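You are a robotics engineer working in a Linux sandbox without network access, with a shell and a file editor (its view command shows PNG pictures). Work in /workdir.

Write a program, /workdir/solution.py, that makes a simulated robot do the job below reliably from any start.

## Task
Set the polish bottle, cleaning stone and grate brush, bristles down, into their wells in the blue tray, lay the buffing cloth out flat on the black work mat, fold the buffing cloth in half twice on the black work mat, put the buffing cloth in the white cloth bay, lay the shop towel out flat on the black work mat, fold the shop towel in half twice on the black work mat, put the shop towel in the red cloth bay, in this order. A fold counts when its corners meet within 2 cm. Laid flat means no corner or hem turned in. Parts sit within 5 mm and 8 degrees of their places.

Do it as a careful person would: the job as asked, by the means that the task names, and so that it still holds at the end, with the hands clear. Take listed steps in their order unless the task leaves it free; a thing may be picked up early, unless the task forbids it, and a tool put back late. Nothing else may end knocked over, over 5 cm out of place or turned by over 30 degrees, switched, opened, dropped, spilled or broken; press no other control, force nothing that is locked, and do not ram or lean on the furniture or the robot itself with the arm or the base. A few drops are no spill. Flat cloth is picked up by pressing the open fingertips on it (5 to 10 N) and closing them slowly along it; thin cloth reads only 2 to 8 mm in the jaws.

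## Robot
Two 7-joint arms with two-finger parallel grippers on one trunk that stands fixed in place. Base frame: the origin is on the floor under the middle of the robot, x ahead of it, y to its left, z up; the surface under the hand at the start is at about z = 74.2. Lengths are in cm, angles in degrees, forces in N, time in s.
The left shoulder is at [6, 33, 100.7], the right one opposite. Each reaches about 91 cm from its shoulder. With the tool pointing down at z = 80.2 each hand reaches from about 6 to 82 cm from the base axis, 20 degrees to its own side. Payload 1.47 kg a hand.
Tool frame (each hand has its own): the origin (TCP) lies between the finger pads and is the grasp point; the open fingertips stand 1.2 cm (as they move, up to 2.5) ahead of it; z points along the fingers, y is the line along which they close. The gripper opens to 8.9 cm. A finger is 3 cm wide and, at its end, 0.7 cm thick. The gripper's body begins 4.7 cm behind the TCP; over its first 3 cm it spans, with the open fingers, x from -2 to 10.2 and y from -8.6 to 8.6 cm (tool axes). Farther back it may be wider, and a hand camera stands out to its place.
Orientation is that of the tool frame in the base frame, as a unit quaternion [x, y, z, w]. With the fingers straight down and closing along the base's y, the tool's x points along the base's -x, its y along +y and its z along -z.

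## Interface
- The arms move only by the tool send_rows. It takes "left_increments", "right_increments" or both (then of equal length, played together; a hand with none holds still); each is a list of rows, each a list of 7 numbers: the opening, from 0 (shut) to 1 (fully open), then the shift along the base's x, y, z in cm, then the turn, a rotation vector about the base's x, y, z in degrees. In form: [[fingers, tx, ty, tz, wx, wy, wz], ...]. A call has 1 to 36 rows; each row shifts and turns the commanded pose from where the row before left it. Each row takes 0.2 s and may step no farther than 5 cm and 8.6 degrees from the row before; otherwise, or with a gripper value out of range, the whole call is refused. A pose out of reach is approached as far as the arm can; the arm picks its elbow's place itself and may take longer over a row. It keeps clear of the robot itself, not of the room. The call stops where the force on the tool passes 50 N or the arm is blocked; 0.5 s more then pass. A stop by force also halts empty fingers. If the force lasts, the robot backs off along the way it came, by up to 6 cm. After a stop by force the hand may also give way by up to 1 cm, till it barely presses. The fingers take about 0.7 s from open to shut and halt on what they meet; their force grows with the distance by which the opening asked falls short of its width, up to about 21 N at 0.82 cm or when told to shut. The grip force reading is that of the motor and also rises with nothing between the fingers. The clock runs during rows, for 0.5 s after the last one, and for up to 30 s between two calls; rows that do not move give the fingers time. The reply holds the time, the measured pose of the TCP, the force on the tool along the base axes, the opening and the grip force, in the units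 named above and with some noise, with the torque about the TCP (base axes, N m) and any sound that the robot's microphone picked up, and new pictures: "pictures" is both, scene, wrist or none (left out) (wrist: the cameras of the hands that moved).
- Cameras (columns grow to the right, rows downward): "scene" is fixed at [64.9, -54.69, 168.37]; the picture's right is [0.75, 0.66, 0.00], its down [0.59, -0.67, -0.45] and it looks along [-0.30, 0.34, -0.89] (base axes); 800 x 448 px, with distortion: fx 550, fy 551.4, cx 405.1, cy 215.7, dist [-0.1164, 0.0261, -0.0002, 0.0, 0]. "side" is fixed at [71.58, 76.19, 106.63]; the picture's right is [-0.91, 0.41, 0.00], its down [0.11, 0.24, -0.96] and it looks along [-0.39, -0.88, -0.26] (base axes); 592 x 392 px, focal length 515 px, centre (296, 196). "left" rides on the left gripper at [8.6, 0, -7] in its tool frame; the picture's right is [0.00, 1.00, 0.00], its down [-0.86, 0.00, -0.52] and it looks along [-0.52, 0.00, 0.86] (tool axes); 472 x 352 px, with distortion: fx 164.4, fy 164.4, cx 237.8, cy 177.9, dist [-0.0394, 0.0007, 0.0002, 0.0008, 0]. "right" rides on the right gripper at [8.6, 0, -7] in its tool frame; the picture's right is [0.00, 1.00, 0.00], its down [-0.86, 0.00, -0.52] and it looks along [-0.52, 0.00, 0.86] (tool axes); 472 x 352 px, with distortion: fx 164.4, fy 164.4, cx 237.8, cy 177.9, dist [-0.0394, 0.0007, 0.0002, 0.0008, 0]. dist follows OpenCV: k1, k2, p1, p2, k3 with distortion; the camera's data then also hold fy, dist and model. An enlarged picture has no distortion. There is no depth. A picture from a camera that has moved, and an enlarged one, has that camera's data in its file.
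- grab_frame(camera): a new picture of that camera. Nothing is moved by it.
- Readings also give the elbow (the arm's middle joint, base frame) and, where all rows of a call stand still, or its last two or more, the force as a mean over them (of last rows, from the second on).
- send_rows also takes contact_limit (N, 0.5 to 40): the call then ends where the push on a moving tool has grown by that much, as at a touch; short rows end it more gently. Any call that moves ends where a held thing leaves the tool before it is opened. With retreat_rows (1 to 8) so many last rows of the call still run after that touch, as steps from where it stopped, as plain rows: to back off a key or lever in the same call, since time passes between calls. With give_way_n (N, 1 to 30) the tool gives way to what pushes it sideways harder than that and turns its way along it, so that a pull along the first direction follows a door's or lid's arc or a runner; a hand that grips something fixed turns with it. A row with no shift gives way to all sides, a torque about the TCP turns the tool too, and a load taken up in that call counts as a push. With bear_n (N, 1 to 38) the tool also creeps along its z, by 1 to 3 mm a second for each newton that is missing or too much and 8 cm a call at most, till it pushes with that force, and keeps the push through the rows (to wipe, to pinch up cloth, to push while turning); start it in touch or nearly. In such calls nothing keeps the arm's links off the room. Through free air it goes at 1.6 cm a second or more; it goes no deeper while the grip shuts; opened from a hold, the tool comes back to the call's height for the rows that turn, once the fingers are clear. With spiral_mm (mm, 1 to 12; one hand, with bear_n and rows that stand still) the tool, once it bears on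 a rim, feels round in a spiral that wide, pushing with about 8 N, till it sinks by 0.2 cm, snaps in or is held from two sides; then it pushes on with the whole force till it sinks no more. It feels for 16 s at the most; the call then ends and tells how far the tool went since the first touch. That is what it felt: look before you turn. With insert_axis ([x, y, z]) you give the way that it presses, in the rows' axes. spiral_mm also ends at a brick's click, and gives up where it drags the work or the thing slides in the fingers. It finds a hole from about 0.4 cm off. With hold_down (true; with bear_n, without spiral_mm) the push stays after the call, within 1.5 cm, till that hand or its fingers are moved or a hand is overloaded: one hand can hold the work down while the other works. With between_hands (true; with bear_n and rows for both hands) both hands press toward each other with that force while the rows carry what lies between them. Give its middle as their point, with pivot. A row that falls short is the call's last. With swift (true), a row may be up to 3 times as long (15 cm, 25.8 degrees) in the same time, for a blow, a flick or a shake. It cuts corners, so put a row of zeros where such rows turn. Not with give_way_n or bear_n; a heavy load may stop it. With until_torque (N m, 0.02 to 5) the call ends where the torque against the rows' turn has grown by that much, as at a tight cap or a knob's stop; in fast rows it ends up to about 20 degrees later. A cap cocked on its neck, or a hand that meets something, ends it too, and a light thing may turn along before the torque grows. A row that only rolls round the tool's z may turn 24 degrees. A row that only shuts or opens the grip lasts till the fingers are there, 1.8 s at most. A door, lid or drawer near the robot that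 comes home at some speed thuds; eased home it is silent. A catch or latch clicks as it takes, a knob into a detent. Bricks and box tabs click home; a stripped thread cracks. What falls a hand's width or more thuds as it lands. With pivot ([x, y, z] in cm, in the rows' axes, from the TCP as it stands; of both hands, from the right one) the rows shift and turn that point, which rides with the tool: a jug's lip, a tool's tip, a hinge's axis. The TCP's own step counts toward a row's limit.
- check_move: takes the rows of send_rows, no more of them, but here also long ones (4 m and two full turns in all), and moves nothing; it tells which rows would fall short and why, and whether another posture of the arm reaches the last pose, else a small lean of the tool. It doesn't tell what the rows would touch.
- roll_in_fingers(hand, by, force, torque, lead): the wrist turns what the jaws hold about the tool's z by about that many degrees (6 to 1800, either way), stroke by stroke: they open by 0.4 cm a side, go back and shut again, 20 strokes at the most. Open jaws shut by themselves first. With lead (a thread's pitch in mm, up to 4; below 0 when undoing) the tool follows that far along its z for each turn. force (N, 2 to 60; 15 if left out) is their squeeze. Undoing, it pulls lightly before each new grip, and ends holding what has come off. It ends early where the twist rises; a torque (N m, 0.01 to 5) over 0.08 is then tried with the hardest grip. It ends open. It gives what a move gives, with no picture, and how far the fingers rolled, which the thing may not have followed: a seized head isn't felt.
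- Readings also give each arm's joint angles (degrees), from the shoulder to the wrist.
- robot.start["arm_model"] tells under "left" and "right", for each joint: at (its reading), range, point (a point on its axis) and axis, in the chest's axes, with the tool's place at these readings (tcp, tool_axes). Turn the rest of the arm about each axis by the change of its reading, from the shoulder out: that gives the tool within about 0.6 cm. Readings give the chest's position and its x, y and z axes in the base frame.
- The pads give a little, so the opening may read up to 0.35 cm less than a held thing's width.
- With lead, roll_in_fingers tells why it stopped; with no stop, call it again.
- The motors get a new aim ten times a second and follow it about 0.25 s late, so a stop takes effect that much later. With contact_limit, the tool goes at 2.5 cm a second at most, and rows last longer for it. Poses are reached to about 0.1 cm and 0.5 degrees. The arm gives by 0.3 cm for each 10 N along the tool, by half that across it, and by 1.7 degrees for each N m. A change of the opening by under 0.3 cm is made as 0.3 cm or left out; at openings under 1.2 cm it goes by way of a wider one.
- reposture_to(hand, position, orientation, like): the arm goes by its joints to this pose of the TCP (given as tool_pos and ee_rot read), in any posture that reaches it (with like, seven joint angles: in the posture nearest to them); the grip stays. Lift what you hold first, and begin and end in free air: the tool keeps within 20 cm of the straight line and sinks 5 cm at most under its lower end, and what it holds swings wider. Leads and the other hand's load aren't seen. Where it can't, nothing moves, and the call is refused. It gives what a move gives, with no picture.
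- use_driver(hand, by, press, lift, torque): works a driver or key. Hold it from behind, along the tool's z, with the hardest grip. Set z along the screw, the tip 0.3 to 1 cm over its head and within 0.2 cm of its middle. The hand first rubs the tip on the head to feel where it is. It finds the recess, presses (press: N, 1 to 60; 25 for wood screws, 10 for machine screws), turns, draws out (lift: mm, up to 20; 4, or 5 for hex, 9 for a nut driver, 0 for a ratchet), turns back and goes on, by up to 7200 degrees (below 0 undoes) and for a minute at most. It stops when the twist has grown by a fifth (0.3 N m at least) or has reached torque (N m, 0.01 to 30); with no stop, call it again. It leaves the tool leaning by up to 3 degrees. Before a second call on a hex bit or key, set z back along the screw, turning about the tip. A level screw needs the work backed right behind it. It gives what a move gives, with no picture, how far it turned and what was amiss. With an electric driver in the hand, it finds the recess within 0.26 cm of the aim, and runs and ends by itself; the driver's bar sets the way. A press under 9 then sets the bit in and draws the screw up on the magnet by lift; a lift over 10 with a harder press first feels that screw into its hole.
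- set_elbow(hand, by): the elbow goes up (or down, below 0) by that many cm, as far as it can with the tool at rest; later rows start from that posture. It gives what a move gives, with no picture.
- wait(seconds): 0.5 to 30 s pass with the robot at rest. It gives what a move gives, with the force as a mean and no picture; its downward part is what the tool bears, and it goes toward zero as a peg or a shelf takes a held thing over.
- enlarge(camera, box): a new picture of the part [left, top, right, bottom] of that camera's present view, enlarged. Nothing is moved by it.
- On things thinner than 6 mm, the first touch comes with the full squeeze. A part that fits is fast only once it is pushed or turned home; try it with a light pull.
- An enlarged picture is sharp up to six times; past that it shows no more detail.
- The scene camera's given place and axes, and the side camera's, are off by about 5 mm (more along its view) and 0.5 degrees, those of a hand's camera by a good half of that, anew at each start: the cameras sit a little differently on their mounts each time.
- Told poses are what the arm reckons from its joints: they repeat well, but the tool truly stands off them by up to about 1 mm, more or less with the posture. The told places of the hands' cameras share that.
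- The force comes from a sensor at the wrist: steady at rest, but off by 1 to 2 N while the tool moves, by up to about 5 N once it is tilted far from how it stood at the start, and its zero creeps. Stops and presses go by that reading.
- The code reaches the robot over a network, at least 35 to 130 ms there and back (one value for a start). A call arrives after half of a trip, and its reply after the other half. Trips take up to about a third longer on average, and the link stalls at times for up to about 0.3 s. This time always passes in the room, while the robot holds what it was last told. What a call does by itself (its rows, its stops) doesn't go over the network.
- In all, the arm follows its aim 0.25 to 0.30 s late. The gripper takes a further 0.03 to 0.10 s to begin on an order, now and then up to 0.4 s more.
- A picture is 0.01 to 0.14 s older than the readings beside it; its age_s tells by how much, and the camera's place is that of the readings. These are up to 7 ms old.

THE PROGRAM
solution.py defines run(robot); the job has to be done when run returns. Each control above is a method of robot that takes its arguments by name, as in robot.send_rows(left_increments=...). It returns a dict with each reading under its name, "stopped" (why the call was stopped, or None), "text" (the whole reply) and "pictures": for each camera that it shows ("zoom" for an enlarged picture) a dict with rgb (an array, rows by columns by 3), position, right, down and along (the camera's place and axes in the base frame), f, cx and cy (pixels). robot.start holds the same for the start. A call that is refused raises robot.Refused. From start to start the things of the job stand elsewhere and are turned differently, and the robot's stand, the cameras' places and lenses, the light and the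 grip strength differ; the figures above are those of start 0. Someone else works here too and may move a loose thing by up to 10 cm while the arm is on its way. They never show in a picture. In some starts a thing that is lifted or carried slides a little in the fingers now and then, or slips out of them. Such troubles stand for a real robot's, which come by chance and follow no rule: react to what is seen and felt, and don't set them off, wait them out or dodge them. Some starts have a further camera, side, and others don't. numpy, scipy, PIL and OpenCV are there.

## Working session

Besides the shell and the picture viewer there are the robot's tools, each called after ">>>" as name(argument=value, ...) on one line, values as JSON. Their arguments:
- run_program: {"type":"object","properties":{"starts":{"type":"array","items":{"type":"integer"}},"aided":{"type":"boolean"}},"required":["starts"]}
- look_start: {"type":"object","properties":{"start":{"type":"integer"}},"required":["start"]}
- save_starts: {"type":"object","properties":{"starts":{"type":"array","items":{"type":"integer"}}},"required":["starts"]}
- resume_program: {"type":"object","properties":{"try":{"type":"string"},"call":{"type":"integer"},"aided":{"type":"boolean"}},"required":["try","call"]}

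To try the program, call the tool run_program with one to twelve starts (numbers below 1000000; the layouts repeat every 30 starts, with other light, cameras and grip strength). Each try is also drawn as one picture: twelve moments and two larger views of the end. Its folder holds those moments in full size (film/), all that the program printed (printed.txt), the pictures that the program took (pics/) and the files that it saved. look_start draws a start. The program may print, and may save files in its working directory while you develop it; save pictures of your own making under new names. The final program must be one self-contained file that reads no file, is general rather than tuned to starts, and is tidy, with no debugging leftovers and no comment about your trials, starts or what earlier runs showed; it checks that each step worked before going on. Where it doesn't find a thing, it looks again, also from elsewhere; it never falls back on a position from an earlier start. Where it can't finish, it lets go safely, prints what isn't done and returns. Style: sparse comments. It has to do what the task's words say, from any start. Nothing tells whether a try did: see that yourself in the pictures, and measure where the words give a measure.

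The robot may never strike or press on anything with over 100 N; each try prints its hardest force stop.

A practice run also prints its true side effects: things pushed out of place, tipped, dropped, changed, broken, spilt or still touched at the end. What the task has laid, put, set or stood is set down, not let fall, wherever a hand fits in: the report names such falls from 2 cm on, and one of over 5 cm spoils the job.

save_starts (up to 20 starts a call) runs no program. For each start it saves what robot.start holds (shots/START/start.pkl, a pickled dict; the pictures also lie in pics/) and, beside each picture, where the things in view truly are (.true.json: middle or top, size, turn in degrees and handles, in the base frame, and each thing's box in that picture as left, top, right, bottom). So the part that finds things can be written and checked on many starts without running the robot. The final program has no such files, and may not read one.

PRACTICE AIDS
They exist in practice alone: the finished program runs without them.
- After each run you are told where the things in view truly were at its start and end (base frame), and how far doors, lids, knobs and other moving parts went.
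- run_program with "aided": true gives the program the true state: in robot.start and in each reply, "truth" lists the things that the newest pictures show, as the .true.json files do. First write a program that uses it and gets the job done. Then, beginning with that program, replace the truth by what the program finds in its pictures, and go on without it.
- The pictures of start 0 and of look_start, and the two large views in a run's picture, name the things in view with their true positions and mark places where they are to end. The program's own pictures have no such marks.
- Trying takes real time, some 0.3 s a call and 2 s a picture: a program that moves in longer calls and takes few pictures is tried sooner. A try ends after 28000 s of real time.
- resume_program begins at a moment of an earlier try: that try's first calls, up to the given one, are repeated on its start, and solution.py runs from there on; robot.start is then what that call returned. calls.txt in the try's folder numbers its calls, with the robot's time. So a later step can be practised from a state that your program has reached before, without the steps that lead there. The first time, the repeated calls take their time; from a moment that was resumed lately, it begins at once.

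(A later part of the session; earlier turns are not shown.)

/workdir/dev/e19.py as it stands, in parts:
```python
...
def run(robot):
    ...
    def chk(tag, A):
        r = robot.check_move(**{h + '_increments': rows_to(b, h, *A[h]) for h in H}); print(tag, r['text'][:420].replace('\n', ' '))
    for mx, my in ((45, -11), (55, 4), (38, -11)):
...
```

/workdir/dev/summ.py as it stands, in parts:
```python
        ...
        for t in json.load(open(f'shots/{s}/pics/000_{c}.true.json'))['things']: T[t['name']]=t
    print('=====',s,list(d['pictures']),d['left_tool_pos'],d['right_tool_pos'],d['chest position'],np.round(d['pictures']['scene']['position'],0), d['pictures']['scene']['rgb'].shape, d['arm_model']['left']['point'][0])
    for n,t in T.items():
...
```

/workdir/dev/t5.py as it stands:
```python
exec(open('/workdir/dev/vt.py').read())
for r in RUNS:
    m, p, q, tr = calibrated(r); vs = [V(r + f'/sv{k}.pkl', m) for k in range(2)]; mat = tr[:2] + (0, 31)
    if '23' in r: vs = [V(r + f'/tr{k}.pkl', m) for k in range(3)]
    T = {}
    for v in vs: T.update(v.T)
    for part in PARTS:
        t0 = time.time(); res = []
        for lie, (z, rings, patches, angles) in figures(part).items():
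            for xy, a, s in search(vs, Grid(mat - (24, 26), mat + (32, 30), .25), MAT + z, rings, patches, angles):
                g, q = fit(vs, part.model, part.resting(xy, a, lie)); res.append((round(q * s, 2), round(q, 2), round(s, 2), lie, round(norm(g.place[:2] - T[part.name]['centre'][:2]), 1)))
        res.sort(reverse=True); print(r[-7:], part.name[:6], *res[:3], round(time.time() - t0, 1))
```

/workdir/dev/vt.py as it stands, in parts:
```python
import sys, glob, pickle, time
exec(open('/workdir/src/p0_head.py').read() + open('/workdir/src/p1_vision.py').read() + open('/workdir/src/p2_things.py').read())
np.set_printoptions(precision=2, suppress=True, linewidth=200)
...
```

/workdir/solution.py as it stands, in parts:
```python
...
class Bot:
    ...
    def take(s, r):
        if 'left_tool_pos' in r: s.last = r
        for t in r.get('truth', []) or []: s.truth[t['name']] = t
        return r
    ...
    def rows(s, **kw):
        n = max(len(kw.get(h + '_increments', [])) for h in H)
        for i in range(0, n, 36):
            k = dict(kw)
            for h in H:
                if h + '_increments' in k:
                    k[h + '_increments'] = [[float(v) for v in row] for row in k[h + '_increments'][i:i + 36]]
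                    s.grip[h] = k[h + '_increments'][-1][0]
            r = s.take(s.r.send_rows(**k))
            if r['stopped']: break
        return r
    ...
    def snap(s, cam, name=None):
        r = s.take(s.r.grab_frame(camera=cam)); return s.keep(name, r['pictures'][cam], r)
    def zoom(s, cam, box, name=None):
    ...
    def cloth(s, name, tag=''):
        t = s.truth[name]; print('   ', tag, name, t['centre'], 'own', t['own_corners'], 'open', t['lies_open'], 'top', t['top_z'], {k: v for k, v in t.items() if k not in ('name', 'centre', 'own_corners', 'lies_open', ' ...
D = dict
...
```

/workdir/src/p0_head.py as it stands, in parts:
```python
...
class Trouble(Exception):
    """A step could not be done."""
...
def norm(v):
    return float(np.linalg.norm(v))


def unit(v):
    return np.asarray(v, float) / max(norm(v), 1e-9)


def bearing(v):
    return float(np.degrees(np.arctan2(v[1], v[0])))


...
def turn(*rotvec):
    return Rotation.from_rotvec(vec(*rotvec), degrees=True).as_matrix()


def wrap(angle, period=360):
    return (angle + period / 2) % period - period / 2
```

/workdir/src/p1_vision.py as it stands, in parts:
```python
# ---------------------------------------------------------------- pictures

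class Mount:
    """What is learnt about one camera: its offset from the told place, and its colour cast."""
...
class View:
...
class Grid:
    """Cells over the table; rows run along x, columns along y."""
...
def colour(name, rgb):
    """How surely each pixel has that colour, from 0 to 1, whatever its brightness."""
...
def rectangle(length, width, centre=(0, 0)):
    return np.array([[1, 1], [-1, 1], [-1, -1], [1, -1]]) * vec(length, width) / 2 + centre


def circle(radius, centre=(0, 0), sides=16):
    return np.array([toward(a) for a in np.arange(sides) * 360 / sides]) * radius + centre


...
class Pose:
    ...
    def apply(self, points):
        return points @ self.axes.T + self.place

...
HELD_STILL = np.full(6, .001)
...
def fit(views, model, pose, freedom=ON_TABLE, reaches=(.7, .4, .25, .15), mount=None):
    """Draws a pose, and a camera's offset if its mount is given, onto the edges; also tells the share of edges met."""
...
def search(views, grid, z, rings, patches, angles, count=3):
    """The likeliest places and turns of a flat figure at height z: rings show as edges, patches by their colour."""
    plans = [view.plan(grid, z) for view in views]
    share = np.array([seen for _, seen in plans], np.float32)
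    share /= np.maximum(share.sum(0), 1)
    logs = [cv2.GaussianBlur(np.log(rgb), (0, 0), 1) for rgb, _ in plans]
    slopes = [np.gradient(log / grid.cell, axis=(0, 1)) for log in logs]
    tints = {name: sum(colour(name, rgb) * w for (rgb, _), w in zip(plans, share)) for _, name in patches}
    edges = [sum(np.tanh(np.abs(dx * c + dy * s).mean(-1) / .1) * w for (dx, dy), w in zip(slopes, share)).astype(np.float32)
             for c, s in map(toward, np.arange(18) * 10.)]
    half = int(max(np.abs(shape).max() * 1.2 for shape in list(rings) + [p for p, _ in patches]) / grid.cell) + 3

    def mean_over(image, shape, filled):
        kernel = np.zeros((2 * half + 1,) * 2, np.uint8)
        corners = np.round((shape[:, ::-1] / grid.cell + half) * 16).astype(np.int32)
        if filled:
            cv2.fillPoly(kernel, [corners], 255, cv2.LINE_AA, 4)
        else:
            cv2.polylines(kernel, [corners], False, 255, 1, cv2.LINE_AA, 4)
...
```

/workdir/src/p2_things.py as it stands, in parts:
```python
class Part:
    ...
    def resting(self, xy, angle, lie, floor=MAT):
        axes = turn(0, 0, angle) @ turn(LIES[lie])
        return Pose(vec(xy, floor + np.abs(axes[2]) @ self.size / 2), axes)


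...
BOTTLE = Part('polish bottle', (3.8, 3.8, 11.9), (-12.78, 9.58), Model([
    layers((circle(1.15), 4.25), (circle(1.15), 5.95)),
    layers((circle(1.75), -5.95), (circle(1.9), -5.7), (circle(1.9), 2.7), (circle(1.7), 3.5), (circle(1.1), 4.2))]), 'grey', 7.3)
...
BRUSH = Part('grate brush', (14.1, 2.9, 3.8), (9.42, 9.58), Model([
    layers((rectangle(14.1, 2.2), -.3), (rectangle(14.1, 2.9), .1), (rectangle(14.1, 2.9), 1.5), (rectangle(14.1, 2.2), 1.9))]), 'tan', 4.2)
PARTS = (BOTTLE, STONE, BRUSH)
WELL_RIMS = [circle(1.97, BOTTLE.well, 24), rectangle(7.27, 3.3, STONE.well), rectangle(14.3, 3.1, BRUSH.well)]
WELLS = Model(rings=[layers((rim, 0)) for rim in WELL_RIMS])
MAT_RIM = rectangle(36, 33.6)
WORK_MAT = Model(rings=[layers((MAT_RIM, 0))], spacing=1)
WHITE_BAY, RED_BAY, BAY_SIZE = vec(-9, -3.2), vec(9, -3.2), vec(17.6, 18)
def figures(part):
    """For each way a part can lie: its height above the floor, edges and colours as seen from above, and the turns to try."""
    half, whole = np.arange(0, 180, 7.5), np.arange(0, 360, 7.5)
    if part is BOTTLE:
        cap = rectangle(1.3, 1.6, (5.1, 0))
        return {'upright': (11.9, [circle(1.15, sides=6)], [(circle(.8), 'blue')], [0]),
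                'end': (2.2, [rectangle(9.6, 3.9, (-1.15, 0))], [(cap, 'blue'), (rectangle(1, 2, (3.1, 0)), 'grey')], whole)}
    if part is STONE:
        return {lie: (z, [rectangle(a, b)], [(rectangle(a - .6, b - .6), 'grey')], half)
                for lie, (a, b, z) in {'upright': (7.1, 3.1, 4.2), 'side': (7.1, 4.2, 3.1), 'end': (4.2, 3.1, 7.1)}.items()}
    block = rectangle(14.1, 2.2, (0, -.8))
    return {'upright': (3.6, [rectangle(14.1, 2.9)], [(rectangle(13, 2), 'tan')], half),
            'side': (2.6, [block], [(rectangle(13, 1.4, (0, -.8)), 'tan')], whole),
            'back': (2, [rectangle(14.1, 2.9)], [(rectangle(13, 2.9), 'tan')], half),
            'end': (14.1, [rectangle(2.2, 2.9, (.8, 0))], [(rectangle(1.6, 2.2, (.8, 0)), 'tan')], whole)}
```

View /workdir/view/m.png

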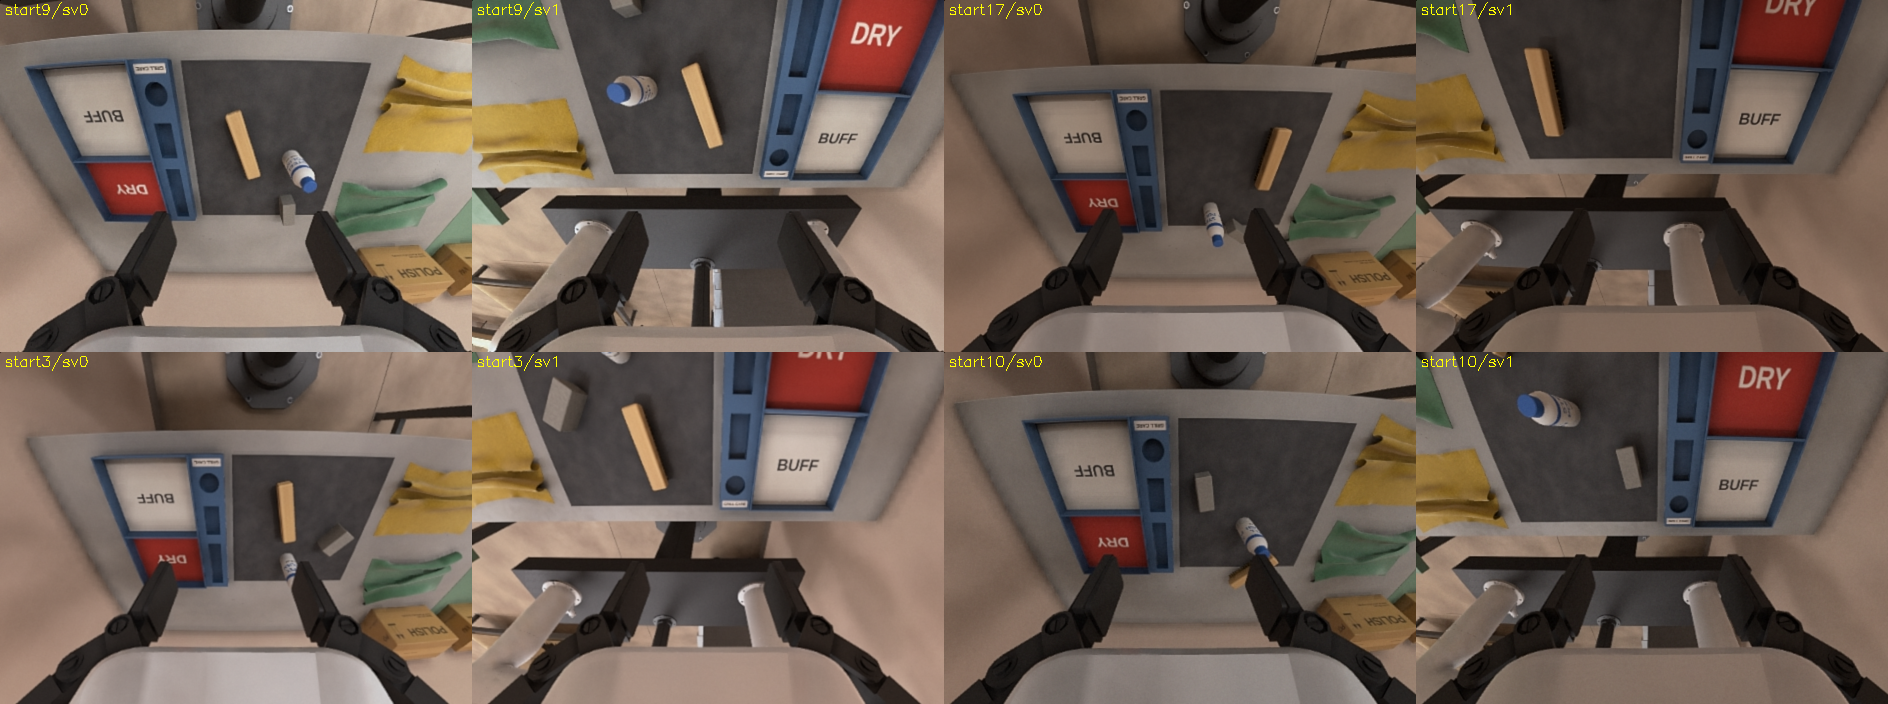

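```bash
cd /workdir; python3 - <<'E'
s=open('src/p1_vision.py').read()
a=s.index("    logs = [cv2.GaussianBlur"); b=s.index("    half = int(max(")
s=s[:a]+'''    edges, tints = np.zeros((18,) + grid.shape, np.float32), {name: 0 for _, name in patches}
    for (rgb, _), weight in zip(plans, share):
        dx, dy = np.gradient(cv2.GaussianBlur(np.log(rgb), (0, 0), .8) / grid.cell, axis=(0, 1))
        power = (dx ** 2 + dy ** 2).mean(-1) + 1e-6
        clear = np.tanh(power / .012)
        crest = clear * weight * power / cv2.dilate(power, np.ones((3, 3)))
        for k, (c, s) in enumerate(map(toward, np.arange(18) * 10.)):
            edges[k] += crest * (((dx * c + dy * s) ** 2).mean(-1) / power) ** 3
        for name in tints:
            tints[name] += weight * colour(name, rgb) * (1 - clear if name == 'grey' else 1)
'''+s[b:]
open('src/p1_vision.py','w').write(s)
s=open('src/p2_things.py').read()
s=s.replace("(rectangle(1, 2, (3.1, 0)), 'grey')","(rectangle(1, 1.6, (3.1, 0)), 'white')").replace("rectangle(a - .6, b - .6)","rectangle(a - 1.4, b - 1.4)")
open('src/p2_things.py','w').write(s)
E
python3 dev/t5.py | cut -c1-130
cat > src/p3_body.py <<'E'
# ---------------------------------------------------------------- the arms

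SHOULDER = {'left': vec(6, 33), 'right': vec(6, -33)}
SIDE = {'left': 1, 'right': -1}
FULL_WIDTH = 8.9
FINGERS_DOWN = np.diag([-1., 1., -1.])


def tool_axes(yaw, lean=(0, 0)):
    """Yaw 0 has the camera toward the robot; lean is the level vector, in degrees, along which the fingers point."""
    return turn(lean[1], -lean[0], 0) @ turn(0, 0, yaw) @ FINGERS_DOWN


def finger_reach(width):
    """How far the fingertips stand ahead of the TCP."""
    return np.sqrt(5.4 ** 2 - (max(width - 1.9, 0) / 2) ** 2) - 2.88


def spare_reach(hand, place):
    """How much farther the upright tool could go from its shoulder."""
    return np.sqrt(72.3 ** 2 - max(place[2] - 77, 0) ** 2) - norm(place[:2] - SHOULDER[hand])


def reaching_lean(hand, place):
    return unit(place[:2] - SHOULDER[hand]) * np.clip((1 - spare_reach(hand, place)) / .38, 0, 35)


def wrist_yaw(hand, place, yaw, period=360, near=None):
    """The yaw, among those that differ by the period, that the wrist reaches best."""
    middle = bearing(place[:2] - SHOULDER[hand]) + SIDE[hand] * 172
    options = [yaw + k * period for k in range(-12, 13)]
    allowed = [a for a in options if abs(a - middle) < 168] or [min(options, key=lambda a: abs(a - middle))]
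    return min(allowed, key=lambda a: abs(a - (middle if near is None else near)))


class Body:
    def __init__(self, robot):
        self.robot, self.now = robot, robot.start
        self.width = {h: self.opening(h) if self.opening(h) > 5 else 0 for h in HANDS}
        self.mounts = {h: Mount() for h in HANDS}

    def place(self, hand):
        return vec(self.now[hand + '_tool_pos'])

    def axes(self, hand):
        return Rotation.from_quat(self.now[hand + '_ee_rot']).as_matrix()

    def opening(self, hand):
        return self.now[hand + '_opening']

    def force(self, hand):
        return vec(self.now[hand + '_ft_force'])

    def lean(self, hand):
        z = self.axes(hand)[:, 2]
        return unit(z[:2]) * np.degrees(np.arctan2(norm(z[:2]), -z[2]))

    def yaw(self, hand):
        lean = self.lean(hand)
        yaw = bearing(-turn(-lean[1], lean[0], 0) @ self.axes(hand)[:, 0])
        wound = bearing(self.place(hand)[:2] - SHOULDER[hand]) + SIDE[hand] * (171 + self.now[hand + '_joint angles'][6])
        return wound + wrap(yaw - wound)

    def call(self, control, **arguments):
        try:
            self.now = getattr(self.robot, control)(**arguments)
        except self.robot.Refused as refusal:
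            raise Trouble(f'{control} was refused: {refusal}')
        return self.now

    def look(self, hand):
        picture = self.robot.grab_frame(camera=hand)['pictures'][hand]
        return View(picture, self.mounts[hand], self.opening(hand))

    def plan(self, paths, step, spin):
        """Rows for each hand's stations, which may give: to, by, z, yaw, lean, width and the least number of rows."""
        at = {h: dict(to=self.place(h), yaw=self.yaw(h), lean=self.lean(h), width=self.width[h]) for h in paths}
        rows = {h: [] for h in paths}
        for index in range(max(map(len, paths.values()))):
            goal, count = {}, 1
            for h, path in paths.items():
                station = path[index] if index < len(path) else {}
                g = goal[h] = {key: station.get(key, value) for key, value in at[h].items()}
                g['to'], g['lean'] = vec(g['to']) + station.get('by', 0), vec(g['lean'])
                g['to'][2] = station.get('z', g['to'][2])
                swing = abs(g['yaw'] - at[h]['yaw']) + norm(g['lean'] - at[h]['lean'])
                count = max(count, station.get('rows', 1), int(np.ceil(max(norm(g['to'] - at[h]['to']) / step, swing / spin) - .02)))
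            for h, g in goal.items():
                poses = [{key: value + (g[key] - value) * k / count for key, value in at[h].items()} for k in range(count + 1)]
                for a, b in zip(poses, poses[1:]):
                    twist = Rotation.from_matrix(tool_axes(b['yaw'], b['lean']) @ tool_axes(a['yaw'], a['lean']).T)
                    rows[h].append(vec(np.clip(b['width'] / FULL_WIDTH, 0, 1), b['to'] - a['to'], twist.as_rotvec(degrees=True)).tolist())
            at = goal
        return rows, at

    def move(self, paths, step=4.5, spin=8.2, may_empty=False, **options):
        """Moves the hands together; tells whether a touch ended it, and raises Trouble for any other early end."""
        rows, goal = self.plan(paths, step, spin)
        for first in range(0, max(map(len, rows.values())), 36):
            self.call('send_rows', **{h + '_increments': r[first:first + 36] for h, r in rows.items()}, **options)
            self.width.update({h: r[first:first + 36][-1][0] * FULL_WIDTH for h, r in rows.items()})
            stop = self.now['stopped']
            if stop and 'as much as was asked' in stop:
                return True
            if stop and may_empty and 'left the tool' in stop:
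                return False
            if stop:
                raise Trouble(stop)
        free = slice(2) if 'bear_n' in options else slice(3)
        if 'spiral_mm' not in options and any(norm((self.place(h) - g['to'])[free]) > 1.2 for h, g in goal.items()):
            raise Trouble('a hand fell short of its place')
        return False

    def go(self, hand, *stations, **options):
        return self.move({hand: stations}, **options)

    def can(self, paths):
        rows = self.plan(paths, 60, 45)[0]
        try:
            return 'every row is in reach' in self.robot.check_move(**{h + '_increments': r for h, r in rows.items()})['text']
        except self.robot.Refused:
            return False

    def raise_elbow(self, hand):
        """Keeps the elbow over the line from shoulder to hand, clear of the walls."""
        along = unit(self.place(hand)[:2] - SHOULDER[hand])
        outward = SIDE[hand] * vec(-along[1], along[0])
        if (vec(self.now[hand + '_elbow'])[:2] - SHOULDER[hand]) @ outward > 4:
            try:
                self.call('set_elbow', hand=hand, by=15)
            except Trouble:
                pass

    def fly(self, goals, height=92):
        """Takes empty hands, over everything on the table, to their goals: a place and a yaw each."""
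        paths = {}
        for h, (place, yaw) in goals.items():
            here, there = self.place(h), vec(place[:2], max(place[2], height))
            rise = vec(here[:2], max(here[2], height))
            paths[h] = [dict(to=rise, lean=reaching_lean(h, rise)), dict(to=there, yaw=yaw, lean=reaching_lean(h, there))]
            if place[2] < height:
                paths[h].append(dict(to=place, lean=reaching_lean(h, place)))
        if all(self.place(h)[2] > height - .5 for h in goals):
            paths = {h: path[1:] for h, path in paths.items()}
        self.move(paths)
        for h in goals:
            self.raise_elbow(h)


E
cat > src/p4_parts.py <<'E'
# ---------------------------------------------------------------- the tray and the parts

class Bench(Body):
    def __init__(self, robot):
        super().__init__(robot)
        self.tray = self.mat = None
        self.seated = []

    def in_tray(self, xy, z=STRIP):
        return vec(self.tray.apply(vec(xy, 0))[:2], z)

    def park(self, hand):
        self.fly({hand: (vec(40, SIDE[hand] * 33, 100), wrist_yaw(hand, vec(40, SIDE[hand] * 33), 180))})

    def survey(self):
        """Finds the tray and the mat, and from the tray's wells the true place of the right hand's camera."""
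        here = self.place('right')
        self.move({'left': [dict(to=vec(40, 36, 102), width=FULL_WIDTH)],
                   'right': [dict(to=vec(max(here[0], 42), max(here[1], -22), 103), width=FULL_WIDTH)]})
        for hand in HANDS:
            self.raise_elbow(hand)
        views = []
        for spot in (None, (48, -20), (58, -15), (38, -25)):
            if spot:
                self.fly({'right': (vec(spot, 104), -270)})
            views.append(self.look('right'))
            if self.find_tray(views[-1]):
                break
        else:
            raise Trouble('the tray is not in sight')
        views = views[-1:]
        yaws = sorted((-270, -180, -90), key=lambda a: abs(a - self.yaw('right')))
        for yaw in yaws:
            self.fly({'right': (self.in_tray((1, 9.5) if yaw == -180 else (0, 11), 97 if yaw == -180 else 92), yaw)})
            views.append(self.look('right'))
        self.tray, met = fit(views, WELLS, self.tray, reaches=(.9, .6, .4, .25, .15), mount=self.mounts['right'])
        if met < .6:
            raise Trouble('the wells are not clearly seen')
        views = self.overview(self.in_tray((0, 31))[:2], (-90,))
        around = self.in_tray((0, 31))[:2]
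        xy, angle, _ = search(views, Grid(around - 36, around + 36, .4), MAT, [MAT_RIM], [], np.arange(-9, 10, 3), 1)[0]
        mat, met = fit(views, WORK_MAT, Pose(vec(xy, MAT), turn(0, 0, angle)), reaches=(1.5, .7, .3))
        if met < .4:
            raise Trouble('the mat is not clearly seen')
        self.mat = mat
        return views

    def find_tray(self, view):
        grid = Grid((10, -75), (95, 10), .25)
        rgb, seen = view.plan(grid, MAT)
        count, _, stats, centres = cv2.connectedComponentsWithStats(np.uint8(seen & (colour('red', rgb) > .5)))
        if count < 2 or stats[1:, 4].max() * grid.cell ** 2 < 50:
            return False
        guess = grid.low + centres[1 + stats[1:, 4].argmax()][::-1] * grid.cell - RED_BAY
        rims = [circle(1.97, BOTTLE.well, 6)] + WELL_RIMS[1:]
        patches = [(rectangle(30, 5, (0, 9.6)), 'blue'), (rectangle(12, 12, RED_BAY), 'red')]
        found = search([view], Grid(guess - 28, guess + 28, .25), STRIP, rims, patches, np.arange(-12, 13, 3))
        fits = [fit([view], WELLS, Pose(vec(xy, STRIP), turn(0, 0, angle))) for xy, angle, _ in found]
        self.tray, met = max(fits, key=lambda f: f[1])
        return met > .35

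    def overview(self, centre, yaws=(-90, -270)):
        views = []
        for yaw in yaws:
            self.fly({'right': (vec(centre + (4, 0), 104), yaw)})
            views.append(self.look('right'))
        return views

    def candidates(self, part, views, low, high):
        """Ways the part may be lying within these bounds, the likeliest first."""
        found = []
        for lie, (z, rings, patches, angles) in figures(part).items():
            for xy, angle, score in search(views, Grid(low, high, .25), MAT + z, rings, patches, angles):
                pose, met = fit(views, part.model, part.resting(xy, angle, lie))
                found.append((met * score * (1 if lie == 'upright' else .9), pose, lie))
        return sorted(found, key=lambda f: -f[0])

    def grip_yaw(self, hand, part, pose, lie):
        """The yaw for a grip across the part from above that best clears the bottle in its well."""
        if part is BOTTLE and lie == 'upright':
            return wrist_yaw(hand, pose.place, 180)
        length = max(pose.axes.T * part.size[:, None], key=lambda a: norm(a[:2]))
        options = {wrist_yaw(hand, pose.place, bearing(length) + a) for a in (0, 180)}

        def cost(yaw):
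            x, y, _ = (self.in_tray(BOTTLE.well) - pose.place) @ tool_axes(yaw)
            gap = max(-x - 4, x - 11.5, abs(y) - 7.5) if BOTTLE in self.seated else 9
            return abs(yaw - SIDE[hand] * 180) + 200 * max(4 - gap, 0)
        return min(options, key=cost)

    def hand_for(self, place):
        spare = {h: spare_reach(h, place) for h in HANDS}
        return 'left' if spare['right'] < min(.5, spare['left'] - 2) else 'right'

    def approach(self, part, pose, lie):
        """Hovers over the supposed part, at last closely, and returns the hand and the pose seen from there, or None."""
        hand = self.hand_for(pose.place)
        self.make_way(hand)
        top = 2 * pose.place[2] - MAT
        for height in (max(top + 6, 91), top + 5):
            self.fly({hand: (vec(pose.place[:2], height), self.grip_yaw(hand, part, pose, lie))}, min(height, 91))
            self.view = self.look(hand)
            pose, met = fit([self.view], part.model, pose)
            if met < .55:
                return None
            if top + 5 > 90:
                break
        return hand, pose

    def make_way(self, hand):
        other = HANDS[hand == 'left']
        if SIDE[other] * self.place(other)[1] < 28:
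            self.park(other)
        if hand == 'left':
            self.calibrate_left()

    def calibrate_left(self):
        mount, views = self.mounts['left'], []
        if mount.offset.any():
            return
        for yaw, z in ((180, 103), (270, 98)):
            self.fly({'left': (vec(self.mat.place[:2] + (0, 8), z), yaw)})
            views.append(self.look('left'))
        fit(views, WORK_MAT, self.mat, HELD_STILL, (1.2, .8, .5, .3), mount)

    def locate(self, part, views):
        """Finds the part, starting from these views, and ends with a hand hovering over it."""
        mat = self.mat.place[:2]
        spots = [(mat, (-90, -270)), (mat + (12, 0), (-180,)), (mat + (-8, -22), (-270,)), (mat + (8, -22), (-90,)), (mat + (-8, 14), (-90,))]
        for spot in [None] + spots:
            if spot:
                self.make_way('right')
                views = self.overview(*spot)
            for _ in range(3):
                found = self.candidates(part, views, mat - (26, 46), mat + (36, 34)) if views else []
                if not found or found[0][0] < .15:
                    break
                seen = self.approach(part, *found[0][1:])
                if seen:
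                    return seen + found[0][2:]
                self.go(self.hand_for(found[0][1].place), dict(z=max(96, found[0][1].place[2] + 14), lean=reaching_lean(self.hand_for(found[0][1].place), vec(found[0][1].place[:2], 96))))
                views = [self.look(self.hand_for(found[0][1].place))]
        raise Trouble(f'the {part.name} is not to be found')

    def take(self, hand, place, yaw, width, lean=(0, 0)):
        back = -tool_axes(yaw, lean)[:, 2]
        clear = max(self.place(hand)[2] - place[2] - .5, 3) / back[2]
        self.go(hand, dict(to=place + back * clear, yaw=yaw, lean=lean, width=min(width + 2.2, FULL_WIDTH), rows=2))
        if self.go(hand, dict(to=place), contact_limit=6):
            raise Trouble('the fingers met something on the way down')
        self.go(hand, dict(width=0, rows=4), dict(rows=2))
        self.check_hold(hand, width)

    def check_hold(self, hand, width):
        if abs(self.opening(hand) - width + .05) > .4:
            raise Trouble('the part is not in the fingers')

    def set_down(self, hand, lowest):
        """Lowers what the hand holds till it rests, and lets go."""
        self.go(hand, dict(z=lowest), contact_limit=3, may_empty=True)
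        self.let_go(hand)

    def let_go(self, hand):
        self.go(hand, dict(width=min(self.opening(hand) + 1.2, FULL_WIDTH), rows=2), dict(rows=2), may_empty=True)
        self.go(hand, dict(by=-5 * self.axes(hand)[:, 2]))

    def insert(self, part, pose):
        hand, width = 'right', part.size[1]
        place = vec(pose.place[:2], MAT + part.grip_height)
        self.take(hand, place, self.grip_yaw(hand, part, pose, 'upright'), width)
        yaw = bearing(self.tray.axes[:, 0]) - 180
        high = part.grip_height + (STRIP + 1.2 if part is BRUSH else MAT + 5.2)
        well = self.in_tray(part.well, part.grip_height + STRIP + .9)
        self.go(hand, dict(z=high), step=2)
        self.check_hold(hand, width)
        beside = [dict(to=self.in_tray(part.well + (0, 9), high), yaw=yaw)] if part is not BOTTLE else []
        self.go(hand, *beside, dict(to=vec(well[:2], high), yaw=yaw), dict(to=well, rows=2), step=2.2)
        self.check_hold(hand, width)
        self.go(hand, dict(to=well, yaw=yaw, lean=(0, 0)))
        self.go(hand, dict(to=vec(well[:2], part.grip_height + WELL_FLOOR - .8), yaw=yaw, lean=(0, 0), rows=12), contact_limit=3)
        if self.place(hand)[2] > part.grip_height + WELL_FLOOR + .25:
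            self.go(hand, dict(rows=3), bear_n=8, **({'spiral_mm': 6} if self.place(hand)[2] > part.grip_height + WELL_FLOOR + 1 else {}))
        if self.place(hand)[2] > part.grip_height + WELL_FLOOR + 1.3:
            self.go(hand, dict(z=high), dict(to=self.in_tray(part.well + (0, 14), high)), step=2.2)
            raise Trouble('the part did not sink into its well')
        self.let_go(hand)

    def is_seated(self, part):
        yaw = bearing(self.tray.axes[:, 0])
        self.fly({'right': (self.in_tray(part.well, 92), yaw - 180)}, 91)
        self.view = self.look('right')
        tray, met = fit([self.view], WELLS, self.tray, vec(.3, .3, .001, .001, .001, .3), (.4, .25, .15))
        home = part.resting(self.in_tray(part.well)[:2], yaw, 'upright', WELL_FLOOR)
        pose, met = fit([self.view], part.model, home, reaches=(.4, .25, .15))
        return met > .45 and norm(pose.place - home.place) < .45

    def back_off(self):
        """Sets down whatever a hand still holds and lifts both hands clear."""
        for hand in HANDS:
            try:
                if self.width[hand] < .1 and self.opening(hand) > 1.5:
                    self.set_down(hand, MAT + 2)
                here = vec(self.place(hand)[:2], max(self.place(hand)[2], 97))
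                self.go(hand, dict(to=here, lean=reaching_lean(hand, here)), may_empty=True)
                self.go(hand, dict(width=FULL_WIDTH), may_empty=True)
            except Trouble as trouble:
                print(f'While backing off: {trouble}')

    def stow(self, part, views):
        for _ in range(10):
            try:
                hand, pose, lie = self.locate(part, views)
                if lie != 'upright' or hand != 'right' or spare_reach(hand, pose.place) < .5:
                    self.rearrange(hand, part, pose, lie)
                else:
                    self.insert(part, pose)
                    if self.is_seated(part):
                        self.seated.append(part)
                        return
            except Trouble as trouble:
                print(f'{part.name}: {trouble}')
                self.back_off()
            views = [self.look('right')]
        raise Trouble(f'the {part.name} is not in its well')

    def rearrange(self, hand, part, pose, lie):
        raise Trouble('not yet')


E
cat > dev/dbg.py <<'E'
import pickle, time, traceback
np.set_printoptions(precision=2, suppress=True, linewidth=200)
_print = print
LOG = open('log.txt', 'w', buffering=1)
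TRUTH = {}
CALLS = [0]
def log(*a): _print(*a, file=LOG)
def print(*a): log('PRINT', *a); _print(*[str(x)[:150] for x in a])
def short(x):
    if isinstance(x, Pose): return f'<{x.place} {bearing(x.axes[:, 0]):.0f}>'
    if isinstance(x, (list, tuple)): return '(' + ' '.join(short(v) for v in x[:5]) + ')'
    if isinstance(x, dict): return '{' + ' '.join(f'{k}:{short(v)}' for k, v in x.items()) + '}'
    if isinstance(x, float): return f'{x:.2f}'
    if isinstance(x, np.ndarray): return str(x).replace('\n', '') if x.size < 13 else f'arr{x.shape}'
    if hasattr(x, 'name'): return x.name
    if isinstance(x, (View, Model, Grid, Mount)) or hasattr(x, 'robot'): return ''
    return str(x)
class Spy:
    def __init__(s, robot): s._r = robot; s.start = robot.start; s.Refused = robot.Refused; s.last = robot.start; s.note(robot.start)
    def note(s, r):
        if 'left_tool_pos' in r: s.last = r
        for t in r.get('truth') or []: TRUTH[t['name']] = t
    def __getattr__(s, name):
        def f(**k):
            CALLS[0] += 1; r = getattr(s._r, name)(**k); s.note(r)
            if name in ('send_rows', 'set_elbow', 'reposture_to'):
                hs = [h for h in HANDS if h + '_increments' in k or k.get('hand') == h]
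                odd = [l[:200] for l in r['text'].split('\n') if any(w in l for w in ('out of reach', 'leant', 'sound', 'heard', 'spiral', 'felt'))]
                log(f'   #{CALLS[0]} t{r["time_s"]}', name[:4], {a: b for a, b in k.items() if 'incr' not in a} or '', *[f'{h[0]} {vec(r[h + "_tool_pos"])} F{r[h + "_ft_force"]} op {r[h + "_opening"]} gf {r[h + "_gripper_force"]} ey {r[h + "_elbow"][1]:.0f} j7 {r[h + "_joint angles"][6]:.0f}' for h in hs], (r['stopped'] or '')[15:75], *odd)
            elif name == 'check_move': log(f'   #{CALLS[0]} check', r['text'][:200].replace('\n', ' '))
            elif name in ('grab_frame', 'enlarge'):
                p = list(r['pictures'].values())[0]; cam = k['camera']
                pickle.dump(dict(p, truth=r.get('truth'), hand=cam, offset=BENCH[0].mounts[cam].offset if cam in HANDS else None, white=BENCH[0].mounts[cam].white if cam in HANDS else None, pose={a: b for a, b in s.last.items() if a not in ('pictures', 'truth', 'arm_model')}), open(f'v{CALLS[0]:03d}.pkl', 'wb'))
                log(f'   #{CALLS[0]} look {cam}')
                for t in r.get('truth') or []:
                    if 'own_corners' in t and t['name'] == WATCH[0]: log('      true', np.array(t['own_corners']).round(1).tolist(), 'open', t['lies_open'], 'top', t['top_z'])
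                    elif t['name'] == WATCH[0]: log('      true', t['centre'], 'yaw', t['yaw'], 'tilt', t['tilt'])
            return r
        return f
BENCH = [None]; WATCH = [None]
def traced(owner, name):
    g = getattr(owner, name) if owner else globals()[name]
    def f(*a, **k):
        if owner:
            BENCH[0] = a[0]
            for x in a[1:2]:
                if hasattr(x, 'name'): WATCH[0] = x.name
            log(name, short(a[1:]))
        out = g(*a, **k)
        if out is not None: log(' ->', name, short(out))
        return out
    setattr(owner, name, f) if owner else globals().__setitem__(name, f)
def trace(owner, *names):
    for n in names:
        if owner is None or hasattr(owner, n): traced(owner, n)
trace(Bench, 'survey', 'find_tray', 'candidates', 'approach', 'locate', 'insert', 'is_seated', 'back_off', 'stow', 'rearrange', 'calibrate_left')
trace(None, 'fit')
E
cat > dev/r1.py <<'E'
def run(robot):
    b = Bench(Spy(robot)); BENCH[0] = b
    try:
        views = b.survey(); log('tray', short(b.tray), 'mat', short(b.mat), b.mounts['right'].offset)
        for part in PARTS: b.stow(part, views)
        b.park('right'); b.calibrate_left(); log(b.mounts['left'].offset)
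        for h, s in SIDE.items(): pass
        b.fly({'left': (vec(b.mat.place[:2] + (-8, 36), 102), 180)}); b.look('left')
        b.fly({'left': (vec(b.mat.place[:2] + (8, 36), 102), 270)}); b.look('left')
    except Exception: print(traceback.format_exc()[-150:]); log(traceback.format_exc())
E
cat > dev/mk.sh <<'E'
cd /workdir; cat src/p[0-8]*.py dev/dbg.py "$@" > solution.py; python3 -m py_compile solution.py; rm -rf __pycache__
E
sh dev/mk.sh dev/r1.py
```

```text
_start0 polish (0.39, 0.88, 0.45, 'upright', 0.1) (0.12, 0.41, 0.29, 'upright', 30.8) (0.11, 0.36, 0.29, 'upright', 29.0) 0.9
_start0 cleani (0.42, 0.75, 0.56, 'upright', 0.1) (0.13, 0.49, 0.27, 'side', 0.6) (0.1, 0.4, 0.25, 'end', 28.7) 1.7
_start0 grate  (0.56, 0.86, 0.65, 'upright', 0.2) (0.2, 0.42, 0.48, 'back', 0.3) (0.17, 0.42, 0.41, 'side', 1.3) 2.1
_start1 polish (0.43, 0.82, 0.52, 'upright', 0.1) (0.11, 0.37, 0.3, 'upright', 23.4) (0.09, 0.32, 0.3, 'upright', 25.0) 0.8
_start1 cleani (0.5, 0.82, 0.61, 'upright', 0.1) (0.13, 0.48, 0.28, 'side', 0.5) (0.09, 0.39, 0.22, 'upright', 21.8) 1.8
_start1 grate  (0.58, 0.78, 0.74, 'upright', 0.2) (0.24, 0.57, 0.42, 'side', 0.6) (0.19, 0.58, 0.33, 'side', 1.3) 2.2
start10 polish (0.27, 0.79, 0.34, 'upright', 0.1) (0.13, 0.49, 0.28, 'end', 16.4) (0.13, 0.4, 0.33, 'upright', 19.8) 0.9
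start10 cleani (0.44, 0.77, 0.56, 'upright', 0.1) (0.12, 0.5, 0.23, 'side', 0.4) (0.11, 0.46, 0.25, 'end', 11.4) 1.9
start10 grate  (0.09, 0.36, 0.24, 'upright', 38.4) (0.08, 0.32, 0.25, 'side', 40.5) (0.08, 0.31, 0.27, 'end', 32.6) 2.0
start11 polish (0.11, 0.46, 0.25, 'end', 15.9) (0.11, 0.31, 0.34, 'upright', 30.8) (0.1, 0.28, 0.35, 'upright', 22.9) 1.0
start11 cleani (0.43, 0.77, 0.56, 'upright', 0.3) (0.1, 0.47, 0.22, 'side', 0.7) (0.1, 0.4, 0.24, 'upright', 9.1) 1.8
start11 grate  (0.53, 0.74, 0.72, 'upright', 0.3) (0.26, 0.57, 0.46, 'side', 1.2) (0.19, 0.53, 0.36, 'side', 1.7) 2.0
start14 polish (0.3, 0.78, 0.38, 'upright', 0.1) (0.13, 0.54, 0.24, 'end', 26.4) (0.12, 0.4, 0.31, 'end', 24.9) 1.0
start14 cleani (0.37, 0.8, 0.47, 'upright', 0.2) (0.16, 0.59, 0.27, 'end', 2.6) (0.16, 0.55, 0.29, 'end', 3.8) 1.8
start14 grate  (0.65, 0.87, 0.74, 'upright', 0.1) (0.26, 0.6, 0.44, 'back', 0.3) (0.19, 0.45, 0.41, 'side', 1.4) 2.3
start17 polish (0.35, 0.88, 0.39, 'upright', 0.2) (0.18, 0.66, 0.28, 'end', 4.3) (0.14, 0.52, 0.27, 'end', 9.4) 1.0
start17 cleani (0.13, 0.53, 0.25, 'side', 17.3) (0.12, 0.49, 0.26, 'upright', 17.3) (0.11, 0.51, 0.21, 'upright', 15.1) 1.7
start17 grate  (0.44, 0.71, 0.63, 'upright', 0.2) (0.2, 0.43, 0.47, 'back', 1.1) (0.19, 0.39, 0.48, 'side', 0.2) 2.1
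_start2 polish (0.33, 0.77, 0.43, 'upright', 0.1) (0.12, 0.46, 0.25, 'end', 28.2) (0.11, 0.32, 0.32, 'upright', 28.6) 0.9
_start2 cleani (0.41, 0.84, 0.48, 'upright', 0.2) (0.1, 0.48, 0.22, 'side', 1.4) (0.09, 0.32, 0.27, 'end', 27.8) 1.8
_start2 grate  (0.63, 0.85, 0.74, 'upright', 0.1) (0.21, 0.47, 0.45, 'back', 0.2) (0.17, 0.42, 0.41, 'side', 0.3) 1.9
start23 polish (0.28, 0.62, 0.45, 'upright', 0.1) (0.1, 0.34, 0.28, 'end', 8.5) (0.07, 0.31, 0.22, 'end', 4.9) 1.1
start23 cleani (0.06, 0.34, 0.17, 'side', 8.9) (0.06, 0.26, 0.22, 'end', 22.0) (0.05, 0.28, 0.18, 'side', 26.2) 1.7
start23 grate  (0.25, 0.58, 0.43, 'side', 1.6) (0.2, 0.59, 0.35, 'side', 0.1) (0.19, 0.57, 0.33, 'upright', 0.3) 2.3
_start3 polish (0.13, 0.39, 0.33, 'upright', 18.5) (0.12, 0.39, 0.31, 'upright', 25.4) (0.1, 0.43, 0.22, 'end', 13.2) 0.9
_start3 cleani (0.4, 0.68, 0.6, 'upright', 0.2) (0.13, 0.53, 0.25, 'upright', 24.0) (0.12, 0.52, 0.24, 'side', 0.8) 1.5
_start3 grate  (0.47, 0.75, 0.63, 'upright', 0.2) (0.28, 0.6, 0.48, 'back', 0.7) (0.18, 0.53, 0.34, 'side', 1.7) 2.2
_start5 polish (0.33, 0.78, 0.42, 'upright', 0.2) (0.13, 0.41, 0.32, 'upright', 30.3) (0.11, 0.38, 0.28, 'upright', 30.7) 0.9
_start5 cleani (0.33, 0.72, 0.46, 'upright', 0.1) (0.11, 0.49, 0.22, 'side', 0.7) (0.1, 0.48, 0.2, 'side', 7.3) 1.6
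_start5 grate  (0.49, 0.76, 0.64, 'upright', 0.1) (0.18, 0.43, 0.41, 'back', 0.5) (0.14, 0.64, 0.22, 'upright', 2.2) 2.3
_start6 polish (0.35, 0.87, 0.4, 'upright', 0.0) (0.13, 0.46, 0.29, 'upright', 29.7) (0.12, 0.42, 0.28, 'end', 23.7) 0.8
_start6 cleani (0.45, 0.78, 0.58, 'upright', 0.1) (0.15, 0.49, 0.3, 'side', 0.5) (0.1, 0.4, 0.25, 'end', 19.7) 1.9
_start6 grate  (0.63, 0.85, 0.74, 'upright', 0.0) (0.21, 0.48, 0.43, 'back', 0.8) (0.19, 0.45, 0.42, 'side', 1.2) 1.9
_start9 polish (0.35, 0.83, 0.42, 'upright', 0.1) (0.15, 0.49, 0.31, 'end', 22.9) (0.11, 0.29, 0.37, 'upright', 23.6) 1.0
_start9 cleani (0.16, 0.63, 0.25, 'upright', 0.0) (0.08, 0.29, 0.26, 'upright', 18.0) (0.08, 0.28, 0.27, 'end', 30.3) 1.9
_start9 grate  (0.52, 0.89, 0.59, 'upright', 0.2) (0.25, 0.55, 0.45, 'back', 0.2) (0.14, 0.72, 0.19, 'upright', 1.5) 2.0
```

>>> run_program(starts=[1,9,23,5], aided=true)

```text
start 1: the program ran to its end; ended at 131 s after 81 calls; force stops 0; side effects: none; picture: runs/049_start1/film.png
truly, at the start (base frame, cm): polish bottle middle [43.7, 3.0, 80.1], turned -26.0 degrees; cleaning stone middle [37.0, -5.3, 76.3], turned 163.0 degrees; grate brush middle [52.6, -4.1, 76.1], turned 173.0 degrees; buffing cloth middle [30.0, 30.7, 74.5], its own corners [[19.8, 44.4, 74.1], [20.4, 18.2, 74.1], [39.2, 16.7, 74.1], [40.4, 42.9, 74.1]], 64% lying open; black work mat top [40.6, -1.1, 74.2], turned -90.0 degrees; white cloth bay top [31.6, -35.3, 74.3], turned -90.0 degrees; shop towel middle [53.9, 38.5, 74.8], its own corners [[45.8, 51.4, 74.1], [42.3, 25.4, 74.1], [64.4, 26.4, 74.1], [64.1, 52.2, 74.1]], 61% lying open; red cloth bay top [49.6, -35.3, 74.3], turned -90.0 degrees; care kit tray middle [40.6, -32.1, 75.5], turned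 -90.0 degrees; polish carton middle [80.2, 44.1, 80.5], turned -88.0 degrees
truly, at the end (base frame, cm): polish bottle middle [27.8, -22.6, 80.3], turned -26.0 degrees; cleaning stone middle [36.6, -22.4, 76.5], turned 90.0 degrees; grate brush middle [50.1, -22.5, 76.3], turned 90.0 degrees; buffing cloth middle [30.0, 30.7, 74.5], its own corners [[19.8, 44.4, 74.1], [20.4, 18.2, 74.1], [39.2, 16.7, 74.1], [40.4, 42.9, 74.1]], 64% lying open; black work mat top [40.6, -1.1, 74.2], turned -90.0 degrees; white cloth bay top [31.6, -35.3, 74.3], turned -90.0 degrees; shop towel middle [53.9, 38.5, 74.8], its own corners [[45.8, 51.4, 74.1], [42.3, 25.4, 74.1], [64.4, 26.4, 74.1], [64.1, 52.2, 74.1]], 61% lying open; red cloth bay top [49.6, -35.3, 74.3], turned -90.0 degrees; care kit tray middle [40.6, -32.1, 75.5], turned -90.0 degrees; polish carton middle [80.2, 44.1, 80.5], turned -88.0 degrees
grate brush: stopped in row 15 (right hand): the held thing left the tool; the commanded pose is now the measured one

start 9: the program ran to its end; ended at 216 s after 153 calls; force stops 0; side effects: none; picture: runs/049_start9/film.png
truly, at the start (base frame, cm): polish bottle middle [46.0, 8.9, 80.1], turned 34.0 degrees; cleaning stone middle [59.8, 9.8, 76.3], turned 100.0 degrees; grate brush middle [42.6, -1.7, 76.1], turned 109.0 degrees; buffing cloth middle [35.0, 39.1, 74.6], its own corners [[24.5, 52.5, 74.1], [26.0, 26.3, 74.1], [44.7, 25.4, 74.1], [44.8, 51.5, 74.1]], 62% lying open; black work mat top [45.6, 3.9, 74.2], turned -90.0 degrees; white cloth bay top [36.6, -30.3, 74.3], turned -90.0 degrees; shop towel middle [61.6, 38.3, 74.8], its own corners [[51.3, 49.6, 74.1], [52.5, 23.3, 74.2], [74.0, 28.2, 74.1], [69.1,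 53.6, 74.1]], 60% lying open; red cloth bay top [54.6, -30.3, 74.3], turned -90.0 degrees; care kit tray middle [45.6, -27.1, 75.5], turned -90.0 degrees
truly, at the end (base frame, cm): polish bottle middle [32.9, -18.4, 80.3], turned 34.0 degrees; cleaning stone middle [41.3, -7.9, 75.7], turned -9.0 degrees; grate brush middle [42.6, -1.7, 76.1], turned 109.0 degrees; buffing cloth middle [35.0, 39.1, 74.6], its own corners [[24.5, 52.5, 74.1], [26.0, 26.3, 74.1], [44.7, 25.4, 74.1], [44.8, 51.5, 74.1]], 62% lying open; black work mat top [45.6, 3.9, 74.2], turned -90.0 degrees; white cloth bay top [36.7, -31.2, 74.3], turned -89.0 degrees; shop towel middle [61.6, 38.3, 74.8], its own corners [[51.3, 49.6, 74.1], [52.5, 23.3, 74.2], [74.0, 28.2, 74.1], [69.1, 53.6, 74.1]], 60% lying open; red cloth bay top [54.7, -31.1, 74.3], turned -89.0 degrees; care kit tray middle [45.7, -27.9, 75.5], turned -89.0 degrees
cleaning stone: stopped in row 3 (right hand): it sank and bears again, or is held from two sides; the commanded pose is now the measured one
cleaning stone: stopped in row 3 (right hand): it sank and bears again, or is held from two sides; the commanded pose is now the measured one
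cleaning stone: the part did not sink into its well
cleaning stone: not yet
cleaning stone: not yet
cleaning stone: not yet
cleaning stone: not yet
cleaning stone: not yet
cleaning stone: not yet
cleaning stone: not yet
e "solution.py", line 719, in stow
    raise Trouble(f'the {part.name} is not in its well')
<run_path>.Trouble: the cleaning stone is not in its well

start 23: the program ran to its end; ended at 112 s after 66 calls; force stops 0; side effects: none; picture: runs/049_start23/film.png
truly, at the start (base frame, cm): polish bottle middle [57.7, -10.5, 80.1], turned -107.0 degrees; cleaning stone middle [68.7, -6.2, 76.3], turned -88.0 degrees; grate brush middle [51.8, 2.1, 76.1], turned -63.0 degrees; buffing cloth middle [39.5, 35.1, 74.5], its own corners [[28.4, 48.1, 74.1], [31.2, 21.7, 74.1], [50.0, 22.0, 74.1], [48.5, 48.1, 74.1]], 63% lying open; black work mat top [50.6, -1.1, 74.2], turned -90.0 degrees; white cloth bay top [41.6, -35.3, 74.3], turned -90.0 degrees; shop towel middle [69.5, 34.4, 74.9], its own corners [[60.4, 46.6, 74.1], [58.9, 20.5, 74.1], [81.0, 23.3, 74.1], [78.6, 48.8, 74.1]], 61% lying open; red cloth bay top [59.6, -35.3, 74.3], turned -90.0 degrees; care kit tray middle [50.6, -32.1, 75.5], turned -90.0 degrees
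truly, at the end (base frame, cm): polish bottle middle [37.9, -22.5, 80.3], turned -107.0 degrees; cleaning stone middle [46.6, -22.5, 76.5], turned -90.0 degrees; grate brush middle [60.1, -22.6, 76.3], turned -90.0 degrees; buffing cloth middle [39.5, 35.1, 74.5], its own corners [[28.4, 48.1, 74.1], [31.2, 21.7, 74.1], [50.0, 22.0, 74.1], [48.5, 48.1, 74.1]], 63% lying open; black work mat top [50.6, -1.1, 74.2], turned -90.0 degrees; white cloth bay top [41.6, -35.3, 74.3], turned -90.0 degrees; shop towel middle [69.5, 34.4, 74.9], its own corners [[60.4, 46.6, 74.1], [58.9, 20.5, 74.1], [81.0, 23.3, 74.1], [78.6, 48.8, 74.1]], 61% lying open; red cloth bay top [59.6, -35.3, 74.3], turned -90.0 degrees; care kit tray middle [50.6, -32.1, 75.5], turned -90.0 degrees; polish carton middle [90.2, 44.1, 80.5], turned -88.0 degrees

start 5: the program ran to its end; ended at 130 s after 84 calls; force stops 0; side effects: none; picture: runs/049_start5/film.png
truly, at the start (base frame, cm): polish bottle middle [43.4, 4.6, 80.1], turned 37.0 degrees; cleaning stone middle [28.2, -13.1, 76.3], turned -147.0 degrees; grate brush middle [45.6, -7.5, 76.1], turned 125.0 degrees; buffing cloth middle [30.2, 28.8, 74.6], its own corners [[19.6, 42.2, 74.1], [21.3, 15.9, 74.1], [40.1, 15.3, 74.1], [39.9, 41.4, 74.1]], 63% lying open; black work mat top [40.6, -6.1, 74.2], turned -90.0 degrees; white cloth bay top [31.6, -40.3, 74.3], turned -90.0 degrees; shop towel middle [58.7, 27.5, 74.8], its own corners [[49.0, 39.3, 74.1], [48.8, 13.2, 74.1], [70.7, 16.9, 74.1], [67.1, 42.4, 74.1]], 60% lying open; red cloth bay top [49.6, -40.3, 74.3], turned -90.0 degrees; care kit tray middle [40.6, -37.1, 75.5], turned -90.0 degrees
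truly, at the end (base frame, cm): polish bottle middle [27.9, -27.5, 80.3], turned 37.0 degrees; cleaning stone middle [36.6, -27.6, 76.5], turned 90.0 degrees; grate brush middle [50.1, -27.6, 76.3], turned 90.0 degrees; buffing cloth middle [30.2, 28.8, 74.6], its own corners [[19.6, 42.2, 74.1], [21.3, 15.9, 74.1], [40.1, 15.3, 74.1], [39.9, 41.4, 74.1]], 63% lying open; black work mat top [40.6, -6.1, 74.2], turned -90.0 degrees; white cloth bay top [31.6, -40.3, 74.3], turned -90.0 degrees; shop towel middle [58.7, 27.5, 74.8], its own corners [[49.0, 39.3, 74.1], [48.8, 13.2, 74.1], [70.7, 16.9, 74.1], [67.1, 42.4, 74.1]], 60% lying open; red cloth bay top [49.6, -40.3, 74.3], turned -90.0 degrees; care kit tray middle [40.6, -37.1, 75.5], turned -90.0 degrees; polish carton middle [80.2, 39.1, 80.5], turned -88.0 degrees
cleaning stone: the part is not in the fingers
```

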